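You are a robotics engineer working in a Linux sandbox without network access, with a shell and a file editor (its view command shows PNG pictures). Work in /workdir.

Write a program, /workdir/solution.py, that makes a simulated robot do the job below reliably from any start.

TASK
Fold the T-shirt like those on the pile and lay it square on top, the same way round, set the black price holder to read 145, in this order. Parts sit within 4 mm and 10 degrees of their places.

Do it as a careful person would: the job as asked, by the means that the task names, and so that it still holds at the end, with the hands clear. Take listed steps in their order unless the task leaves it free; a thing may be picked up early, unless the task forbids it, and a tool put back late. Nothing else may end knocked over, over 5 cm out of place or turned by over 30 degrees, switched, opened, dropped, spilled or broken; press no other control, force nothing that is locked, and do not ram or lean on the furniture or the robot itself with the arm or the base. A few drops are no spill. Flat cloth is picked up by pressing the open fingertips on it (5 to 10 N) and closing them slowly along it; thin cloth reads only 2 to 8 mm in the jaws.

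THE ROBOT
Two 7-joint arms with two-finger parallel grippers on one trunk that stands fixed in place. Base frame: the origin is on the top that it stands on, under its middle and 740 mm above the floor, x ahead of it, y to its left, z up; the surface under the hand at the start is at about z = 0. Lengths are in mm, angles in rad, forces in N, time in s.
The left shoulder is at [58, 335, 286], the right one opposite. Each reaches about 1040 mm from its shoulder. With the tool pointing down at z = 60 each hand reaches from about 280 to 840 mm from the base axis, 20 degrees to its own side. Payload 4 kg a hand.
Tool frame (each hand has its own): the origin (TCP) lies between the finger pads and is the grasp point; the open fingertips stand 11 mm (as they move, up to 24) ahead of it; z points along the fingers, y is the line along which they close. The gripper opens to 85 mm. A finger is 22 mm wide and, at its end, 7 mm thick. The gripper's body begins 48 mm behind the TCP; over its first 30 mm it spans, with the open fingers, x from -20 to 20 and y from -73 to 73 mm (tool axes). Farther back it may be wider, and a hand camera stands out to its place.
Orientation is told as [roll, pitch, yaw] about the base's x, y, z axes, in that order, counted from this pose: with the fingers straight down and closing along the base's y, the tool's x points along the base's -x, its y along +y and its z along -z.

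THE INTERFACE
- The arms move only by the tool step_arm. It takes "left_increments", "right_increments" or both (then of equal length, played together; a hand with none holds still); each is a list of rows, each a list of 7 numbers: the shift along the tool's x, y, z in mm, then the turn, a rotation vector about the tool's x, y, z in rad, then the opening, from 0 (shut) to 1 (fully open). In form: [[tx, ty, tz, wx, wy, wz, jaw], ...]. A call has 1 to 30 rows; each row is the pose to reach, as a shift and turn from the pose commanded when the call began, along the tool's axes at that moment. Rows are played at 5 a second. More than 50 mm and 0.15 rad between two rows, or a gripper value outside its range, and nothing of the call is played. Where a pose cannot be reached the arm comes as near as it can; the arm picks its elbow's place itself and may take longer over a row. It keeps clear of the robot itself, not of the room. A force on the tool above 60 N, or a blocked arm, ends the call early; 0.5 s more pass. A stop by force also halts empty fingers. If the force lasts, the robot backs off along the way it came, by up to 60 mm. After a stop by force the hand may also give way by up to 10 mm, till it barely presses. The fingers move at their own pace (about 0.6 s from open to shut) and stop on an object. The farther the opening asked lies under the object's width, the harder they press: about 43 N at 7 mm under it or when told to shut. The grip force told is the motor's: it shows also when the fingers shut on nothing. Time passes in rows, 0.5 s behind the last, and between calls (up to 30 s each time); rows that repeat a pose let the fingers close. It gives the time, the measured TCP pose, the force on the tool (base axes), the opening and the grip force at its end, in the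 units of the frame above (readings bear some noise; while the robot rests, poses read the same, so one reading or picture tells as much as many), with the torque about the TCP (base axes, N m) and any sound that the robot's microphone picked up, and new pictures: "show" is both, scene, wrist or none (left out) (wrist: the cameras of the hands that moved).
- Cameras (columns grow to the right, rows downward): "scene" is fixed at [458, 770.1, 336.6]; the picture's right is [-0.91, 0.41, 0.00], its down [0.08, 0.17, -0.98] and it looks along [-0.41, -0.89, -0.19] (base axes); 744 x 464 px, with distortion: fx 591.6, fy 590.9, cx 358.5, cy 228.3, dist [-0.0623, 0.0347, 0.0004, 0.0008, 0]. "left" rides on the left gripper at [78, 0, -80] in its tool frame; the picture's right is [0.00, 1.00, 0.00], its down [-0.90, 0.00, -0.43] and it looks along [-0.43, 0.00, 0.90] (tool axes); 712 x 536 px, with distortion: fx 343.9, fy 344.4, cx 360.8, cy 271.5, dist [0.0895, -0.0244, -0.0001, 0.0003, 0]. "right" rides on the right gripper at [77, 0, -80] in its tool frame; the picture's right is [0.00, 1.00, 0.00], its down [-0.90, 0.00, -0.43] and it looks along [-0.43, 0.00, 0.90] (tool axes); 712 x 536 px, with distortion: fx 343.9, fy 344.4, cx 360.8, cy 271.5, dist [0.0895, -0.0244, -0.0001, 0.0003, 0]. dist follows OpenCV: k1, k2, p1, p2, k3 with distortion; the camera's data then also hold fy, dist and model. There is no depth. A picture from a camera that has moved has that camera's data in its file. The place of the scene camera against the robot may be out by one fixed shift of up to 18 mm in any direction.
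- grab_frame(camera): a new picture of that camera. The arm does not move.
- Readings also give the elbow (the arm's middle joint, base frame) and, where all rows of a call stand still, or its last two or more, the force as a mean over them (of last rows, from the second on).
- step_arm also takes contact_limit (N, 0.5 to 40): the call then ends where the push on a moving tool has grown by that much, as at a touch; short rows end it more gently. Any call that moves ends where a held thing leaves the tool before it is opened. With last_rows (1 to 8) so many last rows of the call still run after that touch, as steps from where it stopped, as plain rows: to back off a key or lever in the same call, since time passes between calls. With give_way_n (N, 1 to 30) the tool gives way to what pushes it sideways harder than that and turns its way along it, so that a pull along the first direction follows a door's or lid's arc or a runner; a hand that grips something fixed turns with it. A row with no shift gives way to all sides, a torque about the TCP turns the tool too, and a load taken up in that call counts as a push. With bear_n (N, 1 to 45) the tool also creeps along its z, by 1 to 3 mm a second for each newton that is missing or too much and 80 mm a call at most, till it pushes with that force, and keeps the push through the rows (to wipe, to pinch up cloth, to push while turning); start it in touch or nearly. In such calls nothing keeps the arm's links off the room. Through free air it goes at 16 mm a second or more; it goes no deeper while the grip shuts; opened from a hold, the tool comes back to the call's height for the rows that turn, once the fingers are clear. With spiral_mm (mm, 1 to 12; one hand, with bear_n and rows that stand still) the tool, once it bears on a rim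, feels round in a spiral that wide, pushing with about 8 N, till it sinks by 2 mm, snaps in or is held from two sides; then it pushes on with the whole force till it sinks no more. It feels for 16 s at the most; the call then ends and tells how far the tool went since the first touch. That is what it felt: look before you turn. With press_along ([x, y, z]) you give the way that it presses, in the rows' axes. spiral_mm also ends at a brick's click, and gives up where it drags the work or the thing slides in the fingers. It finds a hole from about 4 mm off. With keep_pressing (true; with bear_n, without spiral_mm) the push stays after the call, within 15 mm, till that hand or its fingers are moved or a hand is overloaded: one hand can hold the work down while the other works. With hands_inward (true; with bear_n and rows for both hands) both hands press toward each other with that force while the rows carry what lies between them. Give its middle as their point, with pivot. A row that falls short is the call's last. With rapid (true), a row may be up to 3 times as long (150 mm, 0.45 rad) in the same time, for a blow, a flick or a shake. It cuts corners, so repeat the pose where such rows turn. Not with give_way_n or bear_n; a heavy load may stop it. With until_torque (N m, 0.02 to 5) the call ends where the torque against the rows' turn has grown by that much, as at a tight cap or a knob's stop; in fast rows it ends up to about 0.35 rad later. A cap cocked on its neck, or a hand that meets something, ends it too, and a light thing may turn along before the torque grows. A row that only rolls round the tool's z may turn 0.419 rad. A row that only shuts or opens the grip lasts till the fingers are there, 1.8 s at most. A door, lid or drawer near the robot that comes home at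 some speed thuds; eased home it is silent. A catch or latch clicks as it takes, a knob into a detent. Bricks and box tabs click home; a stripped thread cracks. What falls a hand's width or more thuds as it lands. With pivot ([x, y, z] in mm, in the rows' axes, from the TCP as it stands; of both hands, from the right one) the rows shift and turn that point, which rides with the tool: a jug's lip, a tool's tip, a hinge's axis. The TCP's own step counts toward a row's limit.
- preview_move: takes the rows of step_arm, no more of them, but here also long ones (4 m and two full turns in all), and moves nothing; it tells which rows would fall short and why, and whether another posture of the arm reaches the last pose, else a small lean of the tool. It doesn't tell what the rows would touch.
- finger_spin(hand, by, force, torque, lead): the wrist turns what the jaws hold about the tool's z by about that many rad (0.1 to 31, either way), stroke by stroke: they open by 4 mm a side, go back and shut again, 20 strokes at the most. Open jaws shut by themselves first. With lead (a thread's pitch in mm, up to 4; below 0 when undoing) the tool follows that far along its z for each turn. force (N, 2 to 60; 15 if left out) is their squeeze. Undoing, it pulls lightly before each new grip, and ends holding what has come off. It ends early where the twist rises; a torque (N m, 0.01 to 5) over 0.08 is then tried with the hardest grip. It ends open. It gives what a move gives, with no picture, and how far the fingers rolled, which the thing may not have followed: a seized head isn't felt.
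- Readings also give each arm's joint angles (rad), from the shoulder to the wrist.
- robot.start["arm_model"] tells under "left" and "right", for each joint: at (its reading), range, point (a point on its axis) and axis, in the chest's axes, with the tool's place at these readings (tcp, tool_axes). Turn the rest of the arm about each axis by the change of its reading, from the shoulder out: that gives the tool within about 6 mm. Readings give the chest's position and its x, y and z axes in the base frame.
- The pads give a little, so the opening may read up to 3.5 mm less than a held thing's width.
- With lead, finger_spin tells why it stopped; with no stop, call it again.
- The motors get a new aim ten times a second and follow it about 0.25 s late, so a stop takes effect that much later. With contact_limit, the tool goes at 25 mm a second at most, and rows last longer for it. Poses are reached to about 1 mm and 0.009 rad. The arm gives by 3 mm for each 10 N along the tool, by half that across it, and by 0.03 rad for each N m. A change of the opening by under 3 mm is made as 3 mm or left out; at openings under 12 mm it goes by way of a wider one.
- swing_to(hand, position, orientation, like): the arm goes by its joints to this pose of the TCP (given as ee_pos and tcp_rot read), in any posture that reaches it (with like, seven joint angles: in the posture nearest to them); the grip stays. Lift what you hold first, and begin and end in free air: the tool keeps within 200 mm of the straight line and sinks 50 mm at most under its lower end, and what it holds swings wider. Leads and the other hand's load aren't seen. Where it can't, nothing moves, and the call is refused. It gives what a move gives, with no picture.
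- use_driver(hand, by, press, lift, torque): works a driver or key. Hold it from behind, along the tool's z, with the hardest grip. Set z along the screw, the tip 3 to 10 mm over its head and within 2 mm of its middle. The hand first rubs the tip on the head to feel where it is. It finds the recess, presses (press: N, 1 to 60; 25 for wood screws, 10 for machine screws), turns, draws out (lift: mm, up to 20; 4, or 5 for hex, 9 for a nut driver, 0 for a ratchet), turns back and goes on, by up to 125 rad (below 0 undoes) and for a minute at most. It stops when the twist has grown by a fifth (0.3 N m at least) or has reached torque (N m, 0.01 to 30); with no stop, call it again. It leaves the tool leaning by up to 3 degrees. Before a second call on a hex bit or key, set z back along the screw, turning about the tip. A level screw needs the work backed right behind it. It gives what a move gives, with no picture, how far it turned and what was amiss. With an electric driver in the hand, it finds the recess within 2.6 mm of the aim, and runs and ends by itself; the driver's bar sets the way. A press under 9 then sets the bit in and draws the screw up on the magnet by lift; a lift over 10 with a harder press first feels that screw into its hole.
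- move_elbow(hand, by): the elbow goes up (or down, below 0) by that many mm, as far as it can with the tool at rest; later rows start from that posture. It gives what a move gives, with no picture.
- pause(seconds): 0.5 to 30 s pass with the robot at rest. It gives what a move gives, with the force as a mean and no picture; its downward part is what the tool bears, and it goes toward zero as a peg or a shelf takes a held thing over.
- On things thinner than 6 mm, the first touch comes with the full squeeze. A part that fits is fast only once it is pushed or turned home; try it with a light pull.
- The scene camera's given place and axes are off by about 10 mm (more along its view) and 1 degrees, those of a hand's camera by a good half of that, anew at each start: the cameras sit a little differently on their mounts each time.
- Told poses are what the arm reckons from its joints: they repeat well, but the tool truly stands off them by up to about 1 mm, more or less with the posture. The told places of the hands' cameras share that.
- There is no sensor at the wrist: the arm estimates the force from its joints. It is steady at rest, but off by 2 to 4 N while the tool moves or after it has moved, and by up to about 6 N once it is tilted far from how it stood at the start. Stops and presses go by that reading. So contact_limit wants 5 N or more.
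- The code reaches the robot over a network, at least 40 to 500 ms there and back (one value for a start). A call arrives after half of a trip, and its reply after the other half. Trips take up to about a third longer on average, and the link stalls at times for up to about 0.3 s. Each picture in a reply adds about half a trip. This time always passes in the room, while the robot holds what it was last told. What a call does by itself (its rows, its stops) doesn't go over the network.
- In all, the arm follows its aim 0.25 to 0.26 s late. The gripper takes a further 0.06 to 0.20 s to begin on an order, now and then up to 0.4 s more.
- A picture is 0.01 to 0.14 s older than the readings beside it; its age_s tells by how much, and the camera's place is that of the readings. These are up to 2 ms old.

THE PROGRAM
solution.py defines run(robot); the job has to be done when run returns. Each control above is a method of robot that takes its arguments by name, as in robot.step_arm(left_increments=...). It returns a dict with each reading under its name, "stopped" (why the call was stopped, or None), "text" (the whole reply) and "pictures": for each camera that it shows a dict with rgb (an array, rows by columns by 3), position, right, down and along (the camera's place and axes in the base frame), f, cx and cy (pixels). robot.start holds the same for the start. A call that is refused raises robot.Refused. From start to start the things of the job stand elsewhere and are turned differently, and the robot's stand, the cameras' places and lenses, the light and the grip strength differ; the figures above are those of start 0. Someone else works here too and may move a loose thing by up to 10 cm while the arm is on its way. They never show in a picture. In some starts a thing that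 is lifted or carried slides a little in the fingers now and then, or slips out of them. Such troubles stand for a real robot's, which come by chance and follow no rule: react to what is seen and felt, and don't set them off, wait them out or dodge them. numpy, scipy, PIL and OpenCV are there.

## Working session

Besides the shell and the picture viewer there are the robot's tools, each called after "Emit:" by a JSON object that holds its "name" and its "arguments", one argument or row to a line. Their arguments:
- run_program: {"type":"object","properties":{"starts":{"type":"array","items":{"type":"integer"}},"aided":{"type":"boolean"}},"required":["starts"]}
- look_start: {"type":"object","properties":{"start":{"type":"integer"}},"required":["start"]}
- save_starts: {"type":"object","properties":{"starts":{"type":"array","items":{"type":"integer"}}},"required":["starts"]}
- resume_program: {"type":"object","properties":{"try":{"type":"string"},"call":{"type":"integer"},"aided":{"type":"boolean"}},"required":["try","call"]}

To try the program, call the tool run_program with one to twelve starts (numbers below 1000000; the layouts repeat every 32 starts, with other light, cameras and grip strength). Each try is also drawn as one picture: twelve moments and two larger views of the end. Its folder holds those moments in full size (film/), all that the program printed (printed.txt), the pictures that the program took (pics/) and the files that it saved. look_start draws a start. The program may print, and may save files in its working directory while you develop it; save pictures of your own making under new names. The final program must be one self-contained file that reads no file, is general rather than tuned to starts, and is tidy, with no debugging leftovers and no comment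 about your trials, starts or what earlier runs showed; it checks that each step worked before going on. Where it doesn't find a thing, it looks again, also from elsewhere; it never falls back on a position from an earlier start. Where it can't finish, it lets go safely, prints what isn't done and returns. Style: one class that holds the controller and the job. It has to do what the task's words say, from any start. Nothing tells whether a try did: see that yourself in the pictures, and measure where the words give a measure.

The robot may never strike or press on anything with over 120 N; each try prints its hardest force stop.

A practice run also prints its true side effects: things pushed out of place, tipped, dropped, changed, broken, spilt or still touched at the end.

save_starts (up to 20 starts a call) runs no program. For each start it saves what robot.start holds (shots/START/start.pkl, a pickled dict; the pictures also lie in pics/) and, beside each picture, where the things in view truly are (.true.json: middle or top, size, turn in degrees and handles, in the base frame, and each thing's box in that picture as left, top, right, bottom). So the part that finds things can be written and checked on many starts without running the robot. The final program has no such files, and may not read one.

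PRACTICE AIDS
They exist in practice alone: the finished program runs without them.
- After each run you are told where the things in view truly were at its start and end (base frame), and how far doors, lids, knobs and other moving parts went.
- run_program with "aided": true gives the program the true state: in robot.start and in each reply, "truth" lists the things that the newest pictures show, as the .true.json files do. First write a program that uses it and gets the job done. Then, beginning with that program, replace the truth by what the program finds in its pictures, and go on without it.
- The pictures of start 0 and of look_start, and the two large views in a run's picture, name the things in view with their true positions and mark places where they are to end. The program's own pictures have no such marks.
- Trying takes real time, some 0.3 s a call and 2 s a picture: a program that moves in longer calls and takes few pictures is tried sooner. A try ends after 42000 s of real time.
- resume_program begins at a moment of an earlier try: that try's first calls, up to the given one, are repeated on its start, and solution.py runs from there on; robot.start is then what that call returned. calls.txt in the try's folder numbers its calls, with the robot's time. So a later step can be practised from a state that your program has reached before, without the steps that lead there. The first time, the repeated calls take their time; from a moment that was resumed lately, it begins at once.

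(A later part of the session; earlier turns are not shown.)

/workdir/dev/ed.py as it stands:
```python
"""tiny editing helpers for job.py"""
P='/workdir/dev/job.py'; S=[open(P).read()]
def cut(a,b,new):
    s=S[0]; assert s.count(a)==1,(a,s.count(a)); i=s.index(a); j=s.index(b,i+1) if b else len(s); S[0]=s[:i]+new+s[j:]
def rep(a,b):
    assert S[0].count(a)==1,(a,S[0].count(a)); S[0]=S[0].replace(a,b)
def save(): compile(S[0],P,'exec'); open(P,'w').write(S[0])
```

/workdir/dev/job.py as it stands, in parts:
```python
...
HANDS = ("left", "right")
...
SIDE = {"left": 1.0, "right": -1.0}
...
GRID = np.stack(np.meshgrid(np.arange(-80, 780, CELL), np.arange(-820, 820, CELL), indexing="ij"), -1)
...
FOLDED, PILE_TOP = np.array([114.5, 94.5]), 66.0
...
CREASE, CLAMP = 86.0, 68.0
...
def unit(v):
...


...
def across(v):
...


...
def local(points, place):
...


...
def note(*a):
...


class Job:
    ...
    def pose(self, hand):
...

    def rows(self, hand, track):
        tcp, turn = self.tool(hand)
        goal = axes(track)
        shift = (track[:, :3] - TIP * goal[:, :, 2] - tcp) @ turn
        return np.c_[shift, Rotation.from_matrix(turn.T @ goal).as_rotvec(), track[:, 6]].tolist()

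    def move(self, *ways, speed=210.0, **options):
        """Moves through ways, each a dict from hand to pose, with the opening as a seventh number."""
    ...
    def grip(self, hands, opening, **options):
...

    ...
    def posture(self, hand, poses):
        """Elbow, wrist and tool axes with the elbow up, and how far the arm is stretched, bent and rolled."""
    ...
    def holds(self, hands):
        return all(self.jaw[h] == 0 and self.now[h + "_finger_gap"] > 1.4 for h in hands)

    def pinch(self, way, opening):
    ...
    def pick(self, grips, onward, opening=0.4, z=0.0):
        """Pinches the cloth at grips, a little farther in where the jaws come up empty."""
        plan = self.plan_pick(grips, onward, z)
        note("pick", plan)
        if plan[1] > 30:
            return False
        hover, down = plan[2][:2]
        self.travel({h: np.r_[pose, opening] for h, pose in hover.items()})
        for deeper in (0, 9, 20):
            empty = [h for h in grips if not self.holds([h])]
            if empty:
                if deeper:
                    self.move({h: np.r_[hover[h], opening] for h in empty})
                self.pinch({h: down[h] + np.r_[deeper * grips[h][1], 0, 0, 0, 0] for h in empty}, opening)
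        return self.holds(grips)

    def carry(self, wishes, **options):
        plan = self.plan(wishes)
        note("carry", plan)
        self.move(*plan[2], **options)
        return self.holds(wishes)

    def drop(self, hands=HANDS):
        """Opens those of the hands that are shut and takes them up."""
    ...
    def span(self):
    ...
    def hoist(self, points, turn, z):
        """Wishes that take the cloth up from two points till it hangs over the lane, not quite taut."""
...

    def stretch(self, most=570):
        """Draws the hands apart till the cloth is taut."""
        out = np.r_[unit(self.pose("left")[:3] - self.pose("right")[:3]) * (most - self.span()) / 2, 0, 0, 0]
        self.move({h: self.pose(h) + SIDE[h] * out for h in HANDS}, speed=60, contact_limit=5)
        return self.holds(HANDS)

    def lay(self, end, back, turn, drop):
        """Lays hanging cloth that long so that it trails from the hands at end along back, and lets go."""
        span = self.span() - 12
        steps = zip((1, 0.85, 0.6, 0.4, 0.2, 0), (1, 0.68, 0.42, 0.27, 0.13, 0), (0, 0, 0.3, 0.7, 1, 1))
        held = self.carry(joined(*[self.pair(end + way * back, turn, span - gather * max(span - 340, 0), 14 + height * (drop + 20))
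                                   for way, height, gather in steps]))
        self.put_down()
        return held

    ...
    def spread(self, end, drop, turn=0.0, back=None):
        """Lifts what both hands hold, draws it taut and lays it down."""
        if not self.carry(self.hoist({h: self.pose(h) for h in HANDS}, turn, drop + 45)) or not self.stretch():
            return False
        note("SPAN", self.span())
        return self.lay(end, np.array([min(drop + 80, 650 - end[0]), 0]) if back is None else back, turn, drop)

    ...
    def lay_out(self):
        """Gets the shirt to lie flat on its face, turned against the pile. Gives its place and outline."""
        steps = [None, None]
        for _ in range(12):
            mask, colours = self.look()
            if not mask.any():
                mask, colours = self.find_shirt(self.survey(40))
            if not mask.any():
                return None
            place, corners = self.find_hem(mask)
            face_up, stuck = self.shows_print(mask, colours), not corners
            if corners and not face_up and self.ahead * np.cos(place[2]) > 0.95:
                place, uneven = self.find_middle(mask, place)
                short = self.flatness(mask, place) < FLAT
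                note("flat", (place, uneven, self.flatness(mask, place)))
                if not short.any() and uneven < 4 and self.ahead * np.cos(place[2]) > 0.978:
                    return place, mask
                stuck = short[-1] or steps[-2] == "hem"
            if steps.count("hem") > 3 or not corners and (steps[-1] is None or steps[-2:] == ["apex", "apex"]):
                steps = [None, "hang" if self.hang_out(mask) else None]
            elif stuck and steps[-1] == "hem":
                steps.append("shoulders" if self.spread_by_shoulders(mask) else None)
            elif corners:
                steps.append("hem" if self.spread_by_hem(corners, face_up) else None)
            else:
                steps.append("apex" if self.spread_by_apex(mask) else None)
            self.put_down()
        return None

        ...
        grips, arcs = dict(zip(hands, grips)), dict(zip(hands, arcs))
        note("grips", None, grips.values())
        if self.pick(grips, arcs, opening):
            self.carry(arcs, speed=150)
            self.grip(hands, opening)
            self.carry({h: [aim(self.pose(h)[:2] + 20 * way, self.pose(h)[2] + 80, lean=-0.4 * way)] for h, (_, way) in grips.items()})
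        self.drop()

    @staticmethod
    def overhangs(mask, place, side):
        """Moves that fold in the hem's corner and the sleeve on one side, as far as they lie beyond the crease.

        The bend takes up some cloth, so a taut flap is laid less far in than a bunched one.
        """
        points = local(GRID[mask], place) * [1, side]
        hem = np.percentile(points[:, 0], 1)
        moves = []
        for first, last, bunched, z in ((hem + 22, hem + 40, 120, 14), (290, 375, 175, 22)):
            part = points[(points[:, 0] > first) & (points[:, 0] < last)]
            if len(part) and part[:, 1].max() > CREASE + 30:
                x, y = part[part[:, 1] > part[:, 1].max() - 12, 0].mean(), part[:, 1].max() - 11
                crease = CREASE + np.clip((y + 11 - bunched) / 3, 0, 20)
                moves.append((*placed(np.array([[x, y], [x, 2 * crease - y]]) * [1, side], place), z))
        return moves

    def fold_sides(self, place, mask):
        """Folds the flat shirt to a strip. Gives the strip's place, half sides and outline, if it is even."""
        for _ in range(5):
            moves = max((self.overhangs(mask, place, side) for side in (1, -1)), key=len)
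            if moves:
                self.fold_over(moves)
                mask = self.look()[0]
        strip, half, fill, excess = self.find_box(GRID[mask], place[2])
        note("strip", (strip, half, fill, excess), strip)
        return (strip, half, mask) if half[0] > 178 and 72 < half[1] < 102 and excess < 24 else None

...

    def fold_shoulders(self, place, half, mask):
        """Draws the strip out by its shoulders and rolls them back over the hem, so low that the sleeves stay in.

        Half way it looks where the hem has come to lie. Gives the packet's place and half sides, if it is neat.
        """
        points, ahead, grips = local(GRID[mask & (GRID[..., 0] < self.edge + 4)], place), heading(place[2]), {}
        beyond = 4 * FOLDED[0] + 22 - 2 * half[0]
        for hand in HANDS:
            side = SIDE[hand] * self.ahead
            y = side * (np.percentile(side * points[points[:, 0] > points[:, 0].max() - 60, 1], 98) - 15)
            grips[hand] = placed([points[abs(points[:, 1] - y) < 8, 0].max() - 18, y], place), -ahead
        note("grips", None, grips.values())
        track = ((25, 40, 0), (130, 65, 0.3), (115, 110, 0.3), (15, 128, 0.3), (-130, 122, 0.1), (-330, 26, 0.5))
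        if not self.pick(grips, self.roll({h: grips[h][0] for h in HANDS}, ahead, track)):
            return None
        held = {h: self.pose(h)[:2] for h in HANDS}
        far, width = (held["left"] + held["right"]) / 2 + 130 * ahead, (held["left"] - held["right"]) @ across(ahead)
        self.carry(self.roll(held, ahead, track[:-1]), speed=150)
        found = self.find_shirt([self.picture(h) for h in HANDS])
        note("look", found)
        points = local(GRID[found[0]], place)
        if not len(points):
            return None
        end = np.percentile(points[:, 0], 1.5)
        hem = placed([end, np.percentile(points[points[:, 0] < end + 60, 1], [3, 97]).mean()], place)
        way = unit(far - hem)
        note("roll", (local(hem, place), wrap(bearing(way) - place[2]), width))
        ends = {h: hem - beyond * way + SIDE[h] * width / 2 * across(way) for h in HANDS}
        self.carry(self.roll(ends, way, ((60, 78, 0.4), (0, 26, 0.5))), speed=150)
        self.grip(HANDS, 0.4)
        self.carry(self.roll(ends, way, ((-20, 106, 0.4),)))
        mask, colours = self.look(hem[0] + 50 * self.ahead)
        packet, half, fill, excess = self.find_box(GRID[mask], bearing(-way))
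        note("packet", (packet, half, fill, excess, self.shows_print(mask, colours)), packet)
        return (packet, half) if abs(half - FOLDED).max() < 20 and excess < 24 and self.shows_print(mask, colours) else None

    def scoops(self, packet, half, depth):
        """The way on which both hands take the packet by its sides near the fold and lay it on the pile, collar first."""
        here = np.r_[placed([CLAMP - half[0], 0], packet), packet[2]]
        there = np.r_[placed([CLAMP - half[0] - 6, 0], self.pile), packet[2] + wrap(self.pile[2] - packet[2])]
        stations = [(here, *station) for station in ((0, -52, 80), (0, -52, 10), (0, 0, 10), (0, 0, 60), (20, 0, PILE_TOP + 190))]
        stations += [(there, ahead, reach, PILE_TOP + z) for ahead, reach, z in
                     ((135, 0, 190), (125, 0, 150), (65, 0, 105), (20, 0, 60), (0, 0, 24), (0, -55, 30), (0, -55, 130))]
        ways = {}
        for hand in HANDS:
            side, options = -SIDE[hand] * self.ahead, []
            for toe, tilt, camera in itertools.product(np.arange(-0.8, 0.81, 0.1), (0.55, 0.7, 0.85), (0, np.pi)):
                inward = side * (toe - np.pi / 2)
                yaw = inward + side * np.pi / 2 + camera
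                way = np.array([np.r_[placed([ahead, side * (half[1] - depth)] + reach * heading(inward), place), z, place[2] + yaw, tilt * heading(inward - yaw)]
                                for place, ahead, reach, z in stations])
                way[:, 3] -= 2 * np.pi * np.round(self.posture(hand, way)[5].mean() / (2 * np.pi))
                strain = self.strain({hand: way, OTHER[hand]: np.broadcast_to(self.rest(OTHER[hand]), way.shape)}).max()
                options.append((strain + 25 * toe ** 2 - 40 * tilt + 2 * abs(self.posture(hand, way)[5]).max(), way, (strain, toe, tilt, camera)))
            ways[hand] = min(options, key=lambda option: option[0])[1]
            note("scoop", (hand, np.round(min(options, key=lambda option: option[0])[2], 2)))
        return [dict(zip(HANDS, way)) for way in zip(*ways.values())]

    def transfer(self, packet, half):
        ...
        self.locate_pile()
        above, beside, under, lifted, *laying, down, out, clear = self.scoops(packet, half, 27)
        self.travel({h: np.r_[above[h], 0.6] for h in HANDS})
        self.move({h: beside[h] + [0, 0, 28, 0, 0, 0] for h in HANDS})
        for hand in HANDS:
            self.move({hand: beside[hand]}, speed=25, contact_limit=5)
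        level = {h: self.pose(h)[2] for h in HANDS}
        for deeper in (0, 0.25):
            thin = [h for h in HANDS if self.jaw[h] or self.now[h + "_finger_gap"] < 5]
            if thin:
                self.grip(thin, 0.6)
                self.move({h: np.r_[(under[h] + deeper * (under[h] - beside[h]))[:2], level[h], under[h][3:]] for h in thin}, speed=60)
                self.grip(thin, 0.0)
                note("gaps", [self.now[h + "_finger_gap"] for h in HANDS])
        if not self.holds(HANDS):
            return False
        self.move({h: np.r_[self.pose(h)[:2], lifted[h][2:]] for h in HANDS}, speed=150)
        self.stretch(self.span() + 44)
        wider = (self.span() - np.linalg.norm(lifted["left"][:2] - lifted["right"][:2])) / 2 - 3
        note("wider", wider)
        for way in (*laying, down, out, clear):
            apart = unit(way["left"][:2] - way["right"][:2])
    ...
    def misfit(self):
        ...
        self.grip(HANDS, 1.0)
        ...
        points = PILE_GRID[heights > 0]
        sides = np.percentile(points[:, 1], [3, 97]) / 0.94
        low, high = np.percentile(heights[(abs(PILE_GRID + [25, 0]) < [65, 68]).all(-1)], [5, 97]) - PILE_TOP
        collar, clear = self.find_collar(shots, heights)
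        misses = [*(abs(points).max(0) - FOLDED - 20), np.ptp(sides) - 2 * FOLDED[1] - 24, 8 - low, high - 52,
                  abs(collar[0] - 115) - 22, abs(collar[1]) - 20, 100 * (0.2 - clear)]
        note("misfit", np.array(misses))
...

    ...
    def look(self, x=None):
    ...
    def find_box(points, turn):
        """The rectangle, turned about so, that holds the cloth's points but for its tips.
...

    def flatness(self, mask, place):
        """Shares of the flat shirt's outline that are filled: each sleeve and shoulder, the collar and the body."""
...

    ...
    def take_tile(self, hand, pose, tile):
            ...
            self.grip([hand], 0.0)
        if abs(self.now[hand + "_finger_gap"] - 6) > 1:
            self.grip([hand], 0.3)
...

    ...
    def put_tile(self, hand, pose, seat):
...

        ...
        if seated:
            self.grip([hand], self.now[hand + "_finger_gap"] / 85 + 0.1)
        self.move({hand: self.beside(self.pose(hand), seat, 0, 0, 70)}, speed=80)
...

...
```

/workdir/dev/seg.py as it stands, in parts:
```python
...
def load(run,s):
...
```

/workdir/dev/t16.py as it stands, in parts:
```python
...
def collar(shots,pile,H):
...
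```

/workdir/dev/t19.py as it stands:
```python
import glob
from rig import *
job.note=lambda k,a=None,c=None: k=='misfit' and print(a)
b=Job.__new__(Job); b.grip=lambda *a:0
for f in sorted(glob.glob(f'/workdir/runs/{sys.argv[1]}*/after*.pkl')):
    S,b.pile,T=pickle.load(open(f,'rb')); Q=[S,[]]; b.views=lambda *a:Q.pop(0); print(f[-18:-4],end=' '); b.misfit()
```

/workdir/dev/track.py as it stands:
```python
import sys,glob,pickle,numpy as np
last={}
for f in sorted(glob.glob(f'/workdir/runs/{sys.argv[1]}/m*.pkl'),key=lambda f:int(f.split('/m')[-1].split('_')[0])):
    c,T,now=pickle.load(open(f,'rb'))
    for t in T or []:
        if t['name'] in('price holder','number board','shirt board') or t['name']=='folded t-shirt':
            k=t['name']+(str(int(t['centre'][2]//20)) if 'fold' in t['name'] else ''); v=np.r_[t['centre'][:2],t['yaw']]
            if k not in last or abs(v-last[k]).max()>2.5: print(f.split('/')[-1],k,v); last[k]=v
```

View /workdir/view/b.jpg

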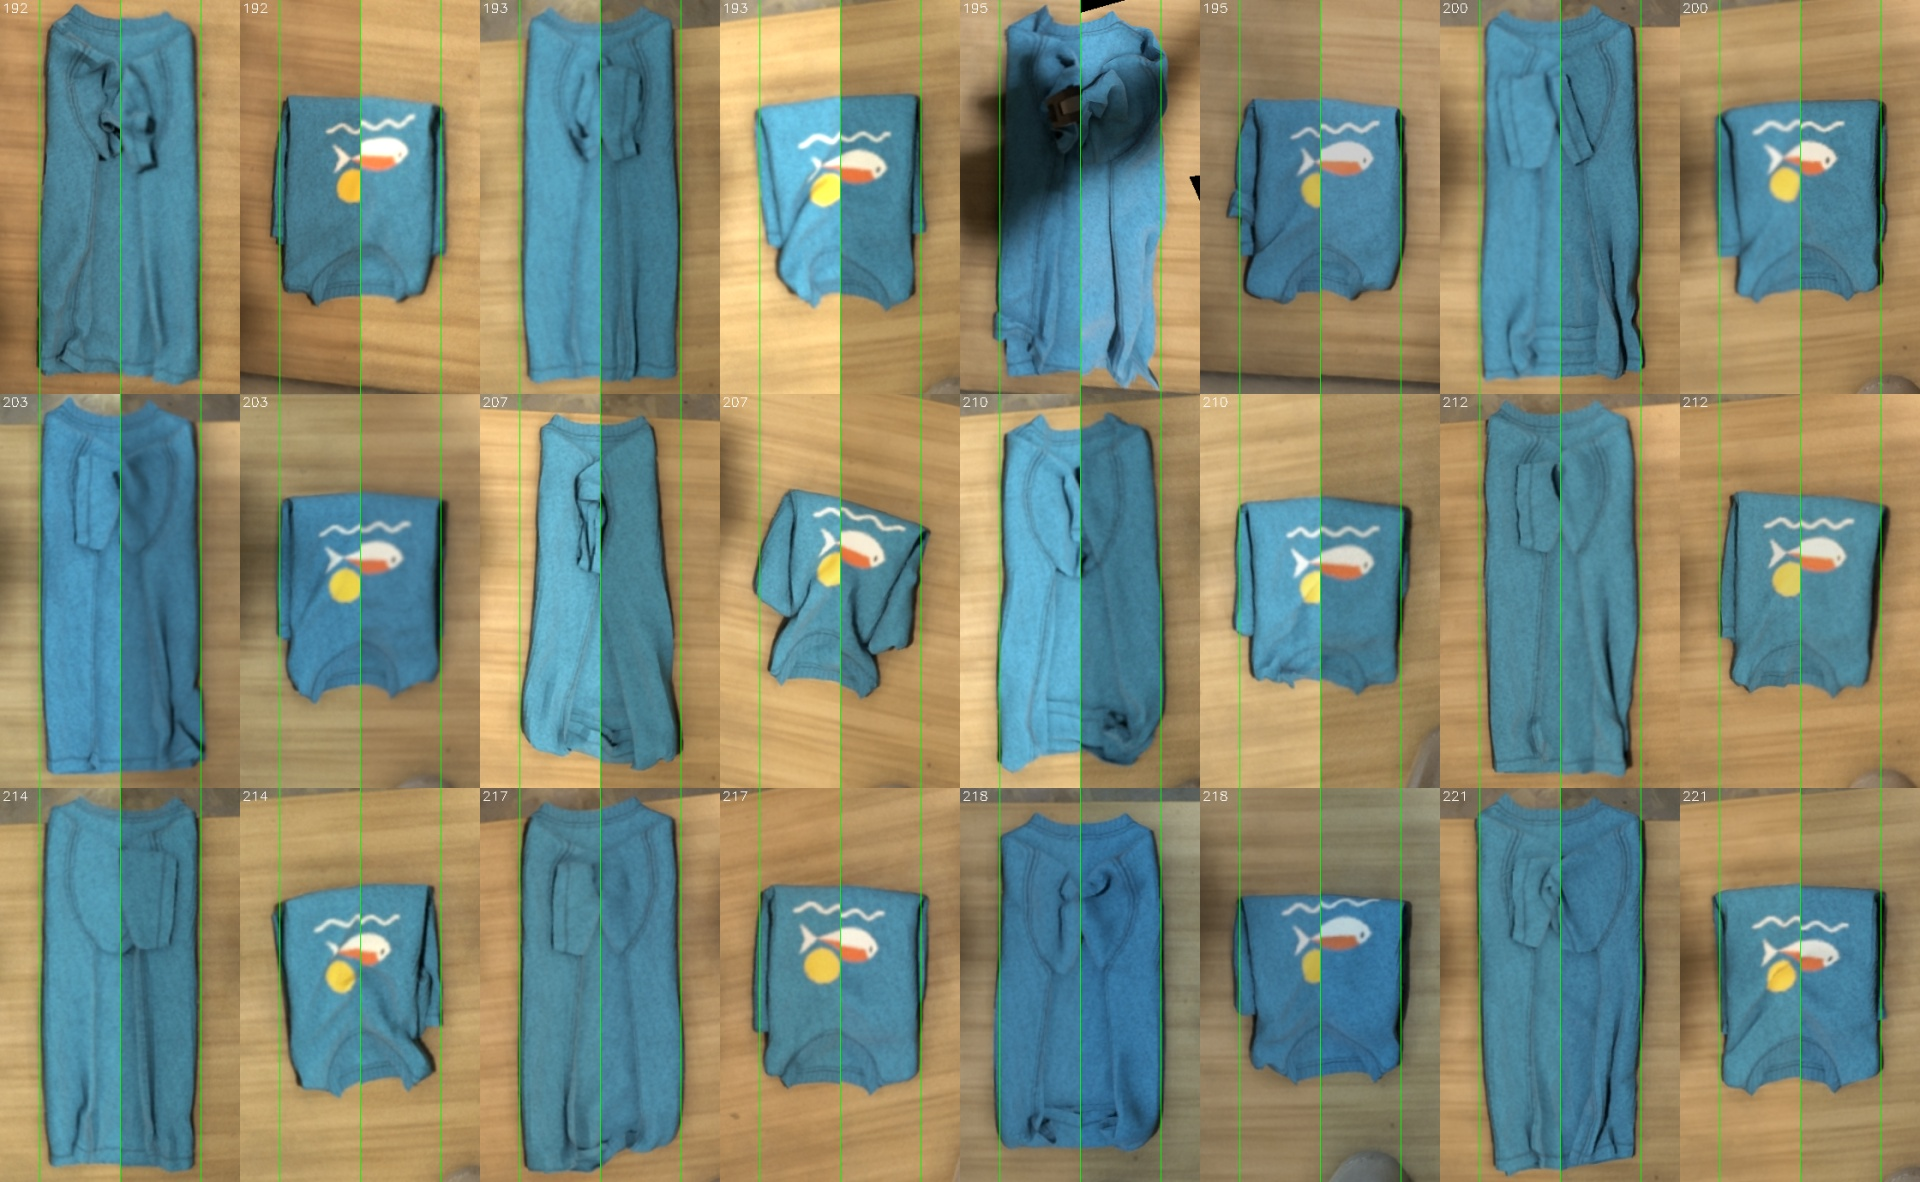

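```bash
cd /workdir/dev && cat > t33.py <<'E'
import glob
from rig import *
for d in sorted(glob.glob(f'/workdir/runs/{sys.argv[1]}_*')):
    out=[]
    for f in sorted(glob.glob(d+'/s[0-9]*.pkl')):
        m,v,t,name=pickle.load(open(f,'rb')); pts=GRID[m]
        if name!='look' or len(pts)<100: continue
        B=int(d.split('start')[1])%32 in(0,3,21); pl,half,fill,ex=Job.find_box(pts,np.pi*B)
        L=local(pts,pl); W=lambda a,b:int(np.ptp(np.percentile(L[(L[:,0]>a)&(L[:,0]<b),1],[3,97]))/.94)
        if half[0]>170 and half[1]<105 and fill>.8: out.append(f"S{(2*half).round().astype(int).tolist()} f{fill:.2f} e{ex:.0f} w{W(-half[0],-half[0]+60),W(-30,30),W(half[0]-100,half[0]-40)}")
        elif 90<half[0]<135 and 70<half[1]<115 and fill>.8 and out: out.append(f"P{(2*half).round().astype(int).tolist()} f{fill:.2f} e{ex:.0f}")
    print(d[-3:],*out)
E
python3 t33.py '04[78]' | sed 's/, /,/g'
```

```text
160
161
166 S[415,196] f0.96 e9 w(171,201,204) P[222,209] f0.92 e16 P[234,209] f0.98 e9
168
170 S[392,189] f0.97 e14 w(178,188,198) P[197,202] f0.89 e17 P[214,193] f0.97 e11
171
172 S[413,191] f0.96 e12 w(163,195,202) P[215,217] f0.89 e27 P[226,198] f0.95 e11
174 S[404,198] f0.98 e11 w(189,200,196) P[211,206] f0.86 e9 P[219,205] f0.95 e12
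175
176 S[414,181] f0.98 e11 w(178,185,178) P[228,183] f0.95 e9
177 S[420,193] f0.98 e8 w(179,195,200) P[217,198] f0.90 e10 P[236,199] f0.97 e7
181 S[409,201] f0.93 e23 w(225,181,189) S[410,201] f0.93 e23 w(224,181,189) P[227,224] f0.91 e17
192 S[416,175] f0.98 e12 w(182,174,169) P[226,187] f0.83 e19 P[226,190] f0.96 e8
193 S[419,173] f0.98 e10 w(168,176,168) P[209,183] f0.98 e6 P[231,180] f0.94 e11
195 S[413,180] f0.86 e14 w(176,187,130) P[221,181] f0.88 e9 P[219,186] f0.96 e12
200 S[382,143] f0.97 e11 w(155,141,137) S[382,142] f0.97 e10 w(154,141,137) S[417,174] f0.98 e11 w(180,176,170) P[207,185] f0.90 e17 P[219,189] f0.95 e9
203 S[420,180] f0.98 e13 w(180,182,178) P[219,190] f0.88 e52 P[223,185] f0.97 e11
207 S[388,181] f0.97 e12 w(179,184,178) P[209,182] f0.94 e10 S[389,156] f0.93 e11 w(172,151,134) P[204,168] f0.96 e9 P[209,172] f0.87 e15
210 S[381,181] f0.98 e13 w(174,182,185) P[207,191] f0.94 e15 S[385,181] f0.96 e15 w(181,180,173) P[210,189] f0.95 e12
212 S[420,167] f0.98 e10 w(155,173,169) P[223,170] f0.85 e16 P[219,172] f0.95 e12
214 S[413,181] f0.97 e12 w(163,185,185) S[383,204] f0.96 e13 w(212,195,209) S[417,174] f0.98 e9 w(166,177,175) P[206,177] f0.98 e7 P[226,175] f0.93 e15
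217 S[409,179] f0.97 e15 w(175,181,179) S[411,181] f0.97 e17 w(178,183,177) S[409,181] f0.98 e15 w(179,183,177) S[410,179] f0.97 e12 w(175,180,176) P[225,189] f0.96 e12
218 S[379,187] f0.97 e11 w(185,193,182) P[183,189] f0.83 e15 P[206,192] f0.95 e9
221 S[417,183] f0.96 e11 w(161,187,191) P[221,194] f0.85 e14 P[225,186] f0.97 e13
```

```bash
cd /workdir && for d in runs/047_start* runs/048_start*; do echo "== ${d##*start}: $(python3 dev/track.py ${d##*/} | awk '{k=$2" "$3; if(k in s) print; s[k]=1}' | sed 's/.pkl//; s/  */ /g; s/_left//; s/_right//' | tr '\n' ';' | cut -c1-420)"; done
```

```text
== 160: 
== 161: 
== 166: 
== 168: 
== 170: 
== 171: 
== 172: 
== 174: 
== 175: 
== 176: 
== 177: 
== 181: 
== 192: m068 price holder [207. 92. 178.];
== 193: 
== 195: 
== 200: m148 number board [ 352. -557. 94.];m286 price holder [ 260. -500. -145.];m286 folded t-shirt2 [341. 62. 56.];m286 folded t-shirt1 [346. 60. 58.];m286 number board [ 343. -557. 95.];m487 price holder [ 239. -494. -150.];m487 number board [ 329. -558. 93.];m544 price holder [ 223. -501. -149.];m544 number board [ 317. -559. 94.];
== 203: 
== 207: 
== 210: 
== 212: 
== 214: 
== 217: 
== 218: m203 price holder [ 269. -512. -113.];
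== 221: 
```

```bash
cd /workdir/dev && cat > e1.py <<'E'
from ed import *
rep('''        return all(self.jaw[h] == 0 and self.now[h + "_finger_gap"] > 1.4 for h in hands)
''','''        return all(self.jaw[h] == 0 and 1.4 < self.gap(h) < 12 for h in hands)
''')
rep('''    def rows(self, hand, track):''','''    def gap(self, hand):
        return self.now[hand + "_finger_gap"]

    def rows(self, hand, track):''')
S[0]=S[0].replace('self.now[h + "_finger_gap"] < 5','self.gap(h) < 5').replace('[self.now[h + "_finger_gap"] for h in HANDS]','[self.gap(h) for h in HANDS]').replace('abs(self.now[hand + "_finger_gap"] - 6)','abs(self.gap(hand) - 6)').replace('self.now[hand + "_finger_gap"] / 85','self.gap(hand) / 85')
rep('''        """Pinches the cloth at grips, a little farther in where the jaws come up empty."""''','''        """Pinches the cloth at grips, a little farther in where the jaws come up empty. Lets go of anything thick."""''')
rep('''for h in empty}, opening)
        return self.holds(grips)''','''for h in empty}, opening)
            thick = [h for h in empty if self.gap(h) >= 12]
            if thick:
                self.grip(thick, max(opening, *(self.gap(h) / 85 + 0.1 for h in thick)))
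                self.move({h: hover[h] for h in thick})
                return False
        return self.holds(grips)''')
rep('''        if not self.carry(self.hoist({h: self.pose(h) for h in HANDS}, turn, drop + 45)) or not self.stretch():
            return False
''','''        if not self.carry(self.hoist({h: self.pose(h) for h in HANDS}, turn, drop + 45)) or not self.stretch(570):
            return False
''')
cut('    def stretch(self, most=570):','    def lay(','''    def stretch(self, most):
        """Draws the hands apart, to this span at most. Tells whether the cloth has come taut between them."""
        out = np.r_[unit(self.pose("left")[:3] - self.pose("right")[:3]) * (most - self.span()) / 2, 0, 0, 0]
        return not self.move({h: self.pose(h) + SIDE[h] * out for h in HANDS}, speed=60, contact_limit=5) and self.holds(HANDS)

''')
rep('''            if steps.count("hem") > 3 or not corners and (steps[-1] is None or steps[-2:] == ["apex", "apex"]):''',
'''            if steps.count("hem") > 3 or steps[-2:] == [None, None] or not corners and (steps[-1] is None or steps[-2:] == ["apex", "apex"]):''')
rep('''        The bend takes up some cloth, so a taut flap is laid less far in than a bunched one.
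''','''        The bend takes up some cloth, so a taut flap is laid less far in than a bunched one. The hem
        is folded narrower than the shoulders, so that it stays hidden under them.
''')
rep('''        for first, last, bunched, z in ((hem + 22, hem + 40, 120, 14), (290, 375, 175, 22)):''','''        for first, last, width, bunched, z in ((hem + 22, hem + 40, CREASE - 6, 120, 14), (290, 375, CREASE, 175, 22)):''')
rep('crease = CREASE + np.clip','crease = width + np.clip')
cut('''        strip, half, fill, excess = self.find_box(GRID[mask], place[2])''','''    @staticmethod
    def roll(''','''        return self.find_strip(mask, place[2])

''')
rep('''        """Folds the flat shirt to a strip. Gives the strip's place, half sides and outline, if it is even."""''','''        """Folds the flat shirt to a strip. Gives the strip, if it is even."""''')
rep('''    def flatness(self, mask, place):''','''    def find_strip(self, mask, turn):
        """The place, half sides and outline of the shirt, if it lies as an even strip."""
        place, half, fill, excess = self.find_box(GRID[mask], turn)
        note("strip", (place, half, fill, excess), place)
        return (place, half, mask) if half[0] > 178 and 76 < half[1] < 102 and excess < 24 else None

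    def flatness(self, mask, place):''')
rep('''    def fold_shoulders(self, place, half, mask):''','''    def fold_shoulders(self, place, half, mask, retries=2):''')
rep('''        if not self.pick(grips, self.roll({h: grips[h][0] for h in HANDS}, ahead, track)):
            return None
        held = {h: self.pose(h)[:2] for h in HANDS}
        far, width = (held["left"] + held["right"]) / 2 + 130 * ahead, (held["left"] - held["right"]) @ across(ahead)
        self.carry(self.roll(held, ahead, track[:-1]), speed=150)
''','''        picked = self.pick(grips, self.roll({h: grips[h][0] for h in HANDS}, ahead, track))
        held = {h: self.pose(h)[:2] for h in HANDS}
        if not picked or not self.carry(self.roll(held, ahead, track[:-1]), speed=150):
            self.carry(self.roll(held, ahead, ((0, 20, 0),)), speed=150)
            self.drop()
            strip = retries and self.find_strip(self.look()[0], place[2])
            return strip and self.fold_shoulders(*strip, retries - 1)
        far, width = (held["left"] + held["right"]) / 2 + 130 * ahead, (held["left"] - held["right"]) @ across(ahead)
''')
rep('''abs(half - FOLDED).max() < 20 and excess < 24 and''','''abs(half - FOLDED).max() < 20 and fill > 0.9 and excess < 20 and''')
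rep('''                options.append((strain + 25 * toe ** 2 - 40 * tilt + 2 * abs(self.posture(hand, way)[5]).max(), way, (strain, toe, tilt, camera)))''',
'''                options.append((strain + 25 * toe ** 2 - 40 * tilt + 2 * abs(self.posture(hand, way)[5]).max(), way))''')
rep('''            note("scoop", (hand, np.round(min(options, key=lambda option: option[0])[2], 2)))
''','')
rep('''        sides = np.percentile(points[:, 1], [3, 97]) / 0.94
''','''        place, half, fill, _ = self.find_box(points[::7], 0.0)
''')
rep('''        misses = [*(abs(points).max(0) - FOLDED - 20), np.ptp(sides) - 2 * FOLDED[1] - 24, 8 - low, high - 52,
                  abs(collar[0] - 115) - 22, abs(collar[1]) - 20, 100 * (0.2 - clear)]''','''        misses = [*(abs(points).max(0) - FOLDED - 20), *(2 * abs(half - FOLDED) - 23), abs(local(points, place)[:, 1]).max() - half[1] - 14.5,
                  100 * (0.93 - fill), 8 - low, high - 52, abs(collar[0] - 115) - 22, abs(collar[1]) - 20, 100 * (0.2 - clear)]''')
save()
E
python3 e1.py; python3 t19.py '04[678]' | sed 's/  */ /g'
```

```text
_start9/after1 [-12.5 -9.5 -9.32 -20.5 -2.05 38.06 -14. -2. -14. -2. -15.43]
_start9/after2 [-13.5 -4.5 -3.83 -13.27 -5.24 38.42 -14. -12. -13. -14. -13.87]
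tart166/after1 [ -4.5 11.5 -20.87 13.17 -4.51 38.53 -10. -16. -11. -15. -8.84]
tart170/after1 [-10.5 -4.5 -9.25 -12.5 -4.25 37.99 -18. -10. -16. 10. -10.63]
tart172/after1 [ -0.5 8.5 -20.78 2.17 -3.57 38.51 -10. -10. -18. -11. -5.52]
tart174/after1 [-16.5 3.5 -12.09 0.77 -3.88 39.11 -10. -16. -12. -19. -15.34]
tart176/after1 [-10.5 -7.5 -19.72 -16.02 -2.71 38.11 -18. -10. -9. -15. -15.99]
tart177/after1 [ -7.5 2.5 -22.72 -3.49 -0.76 38.19 -10. -18. -17. -17. -14.55]
tart181/after1 [ -5.5 16.5 -15.75 3.31 7.8 39.41 -14. 0. -15. 3. -11.81]
tart192/after1 [-15.5 -2.5 -10.78 -22.26 -1.41 37.61 -14. -8. -7. -17. -25.29]
tart193/after1 [ -7.5 -5.5 -20.31 -19.15 -6.91 37.78 -10. -20. -17. 8. -9.35]
tart195/after1 [-20.5 -5.5 -8.69 -22.47 -2.59 37.89 -18. -6. -19. -2. -12.02]
tart200/after1 [-17.5 -7.5 -7.83 -17.32 -5.34 38.46 -8. -14. -9. -9. -8.94]
tart203/after1 [ -7.5 -2.5 -20.05 -17.21 -2.93 38.46 -14. -10. -20. -1. -11.09]
tart207/after1 [-20.5 -12.5 -4.75 -21.49 -9.19 37.2 -18. -8. -6. 4. -13.26]
tart207/after2 [-14.5 -8.5 -7.81 -11.55 3.09 38.81 -18. -8. -3. -2. -6.64]
tart210/after1 [-16.5 17.5 -9.36 2.28 2.53 39.23 -14. -8. -13. -15. -12.5 ]
tart210/after2 [-20.5 1.5 -8.43 -14.89 3.3 38.03 -10. -10. -21. -10. -17.56]
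tart212/after1 [-17.5 -10.5 -12.22 -22.71 -4.11 38.17 -16. -14. -16. -20. -23.48]
tart214/after1 [-12.5 -6.5 -17.4 -19.45 -2.28 37.88 -12. -4. -14. -2. -10.29]
tart217/after1 [-16.5 2.5 -8.58 -11.87 -0.45 38.88 -18. -6. -5. -14. -15.06]
tart218/after1 [-24.5 -6.5 -2.9 -14.31 -4.32 37.49 -14. -6. -4. -1. -14.81]
tart221/after1 [-12.5 -5.5 -20.76 -12.22 -7.71 37.73 -8. -8. -21. -5. -9.83]
```

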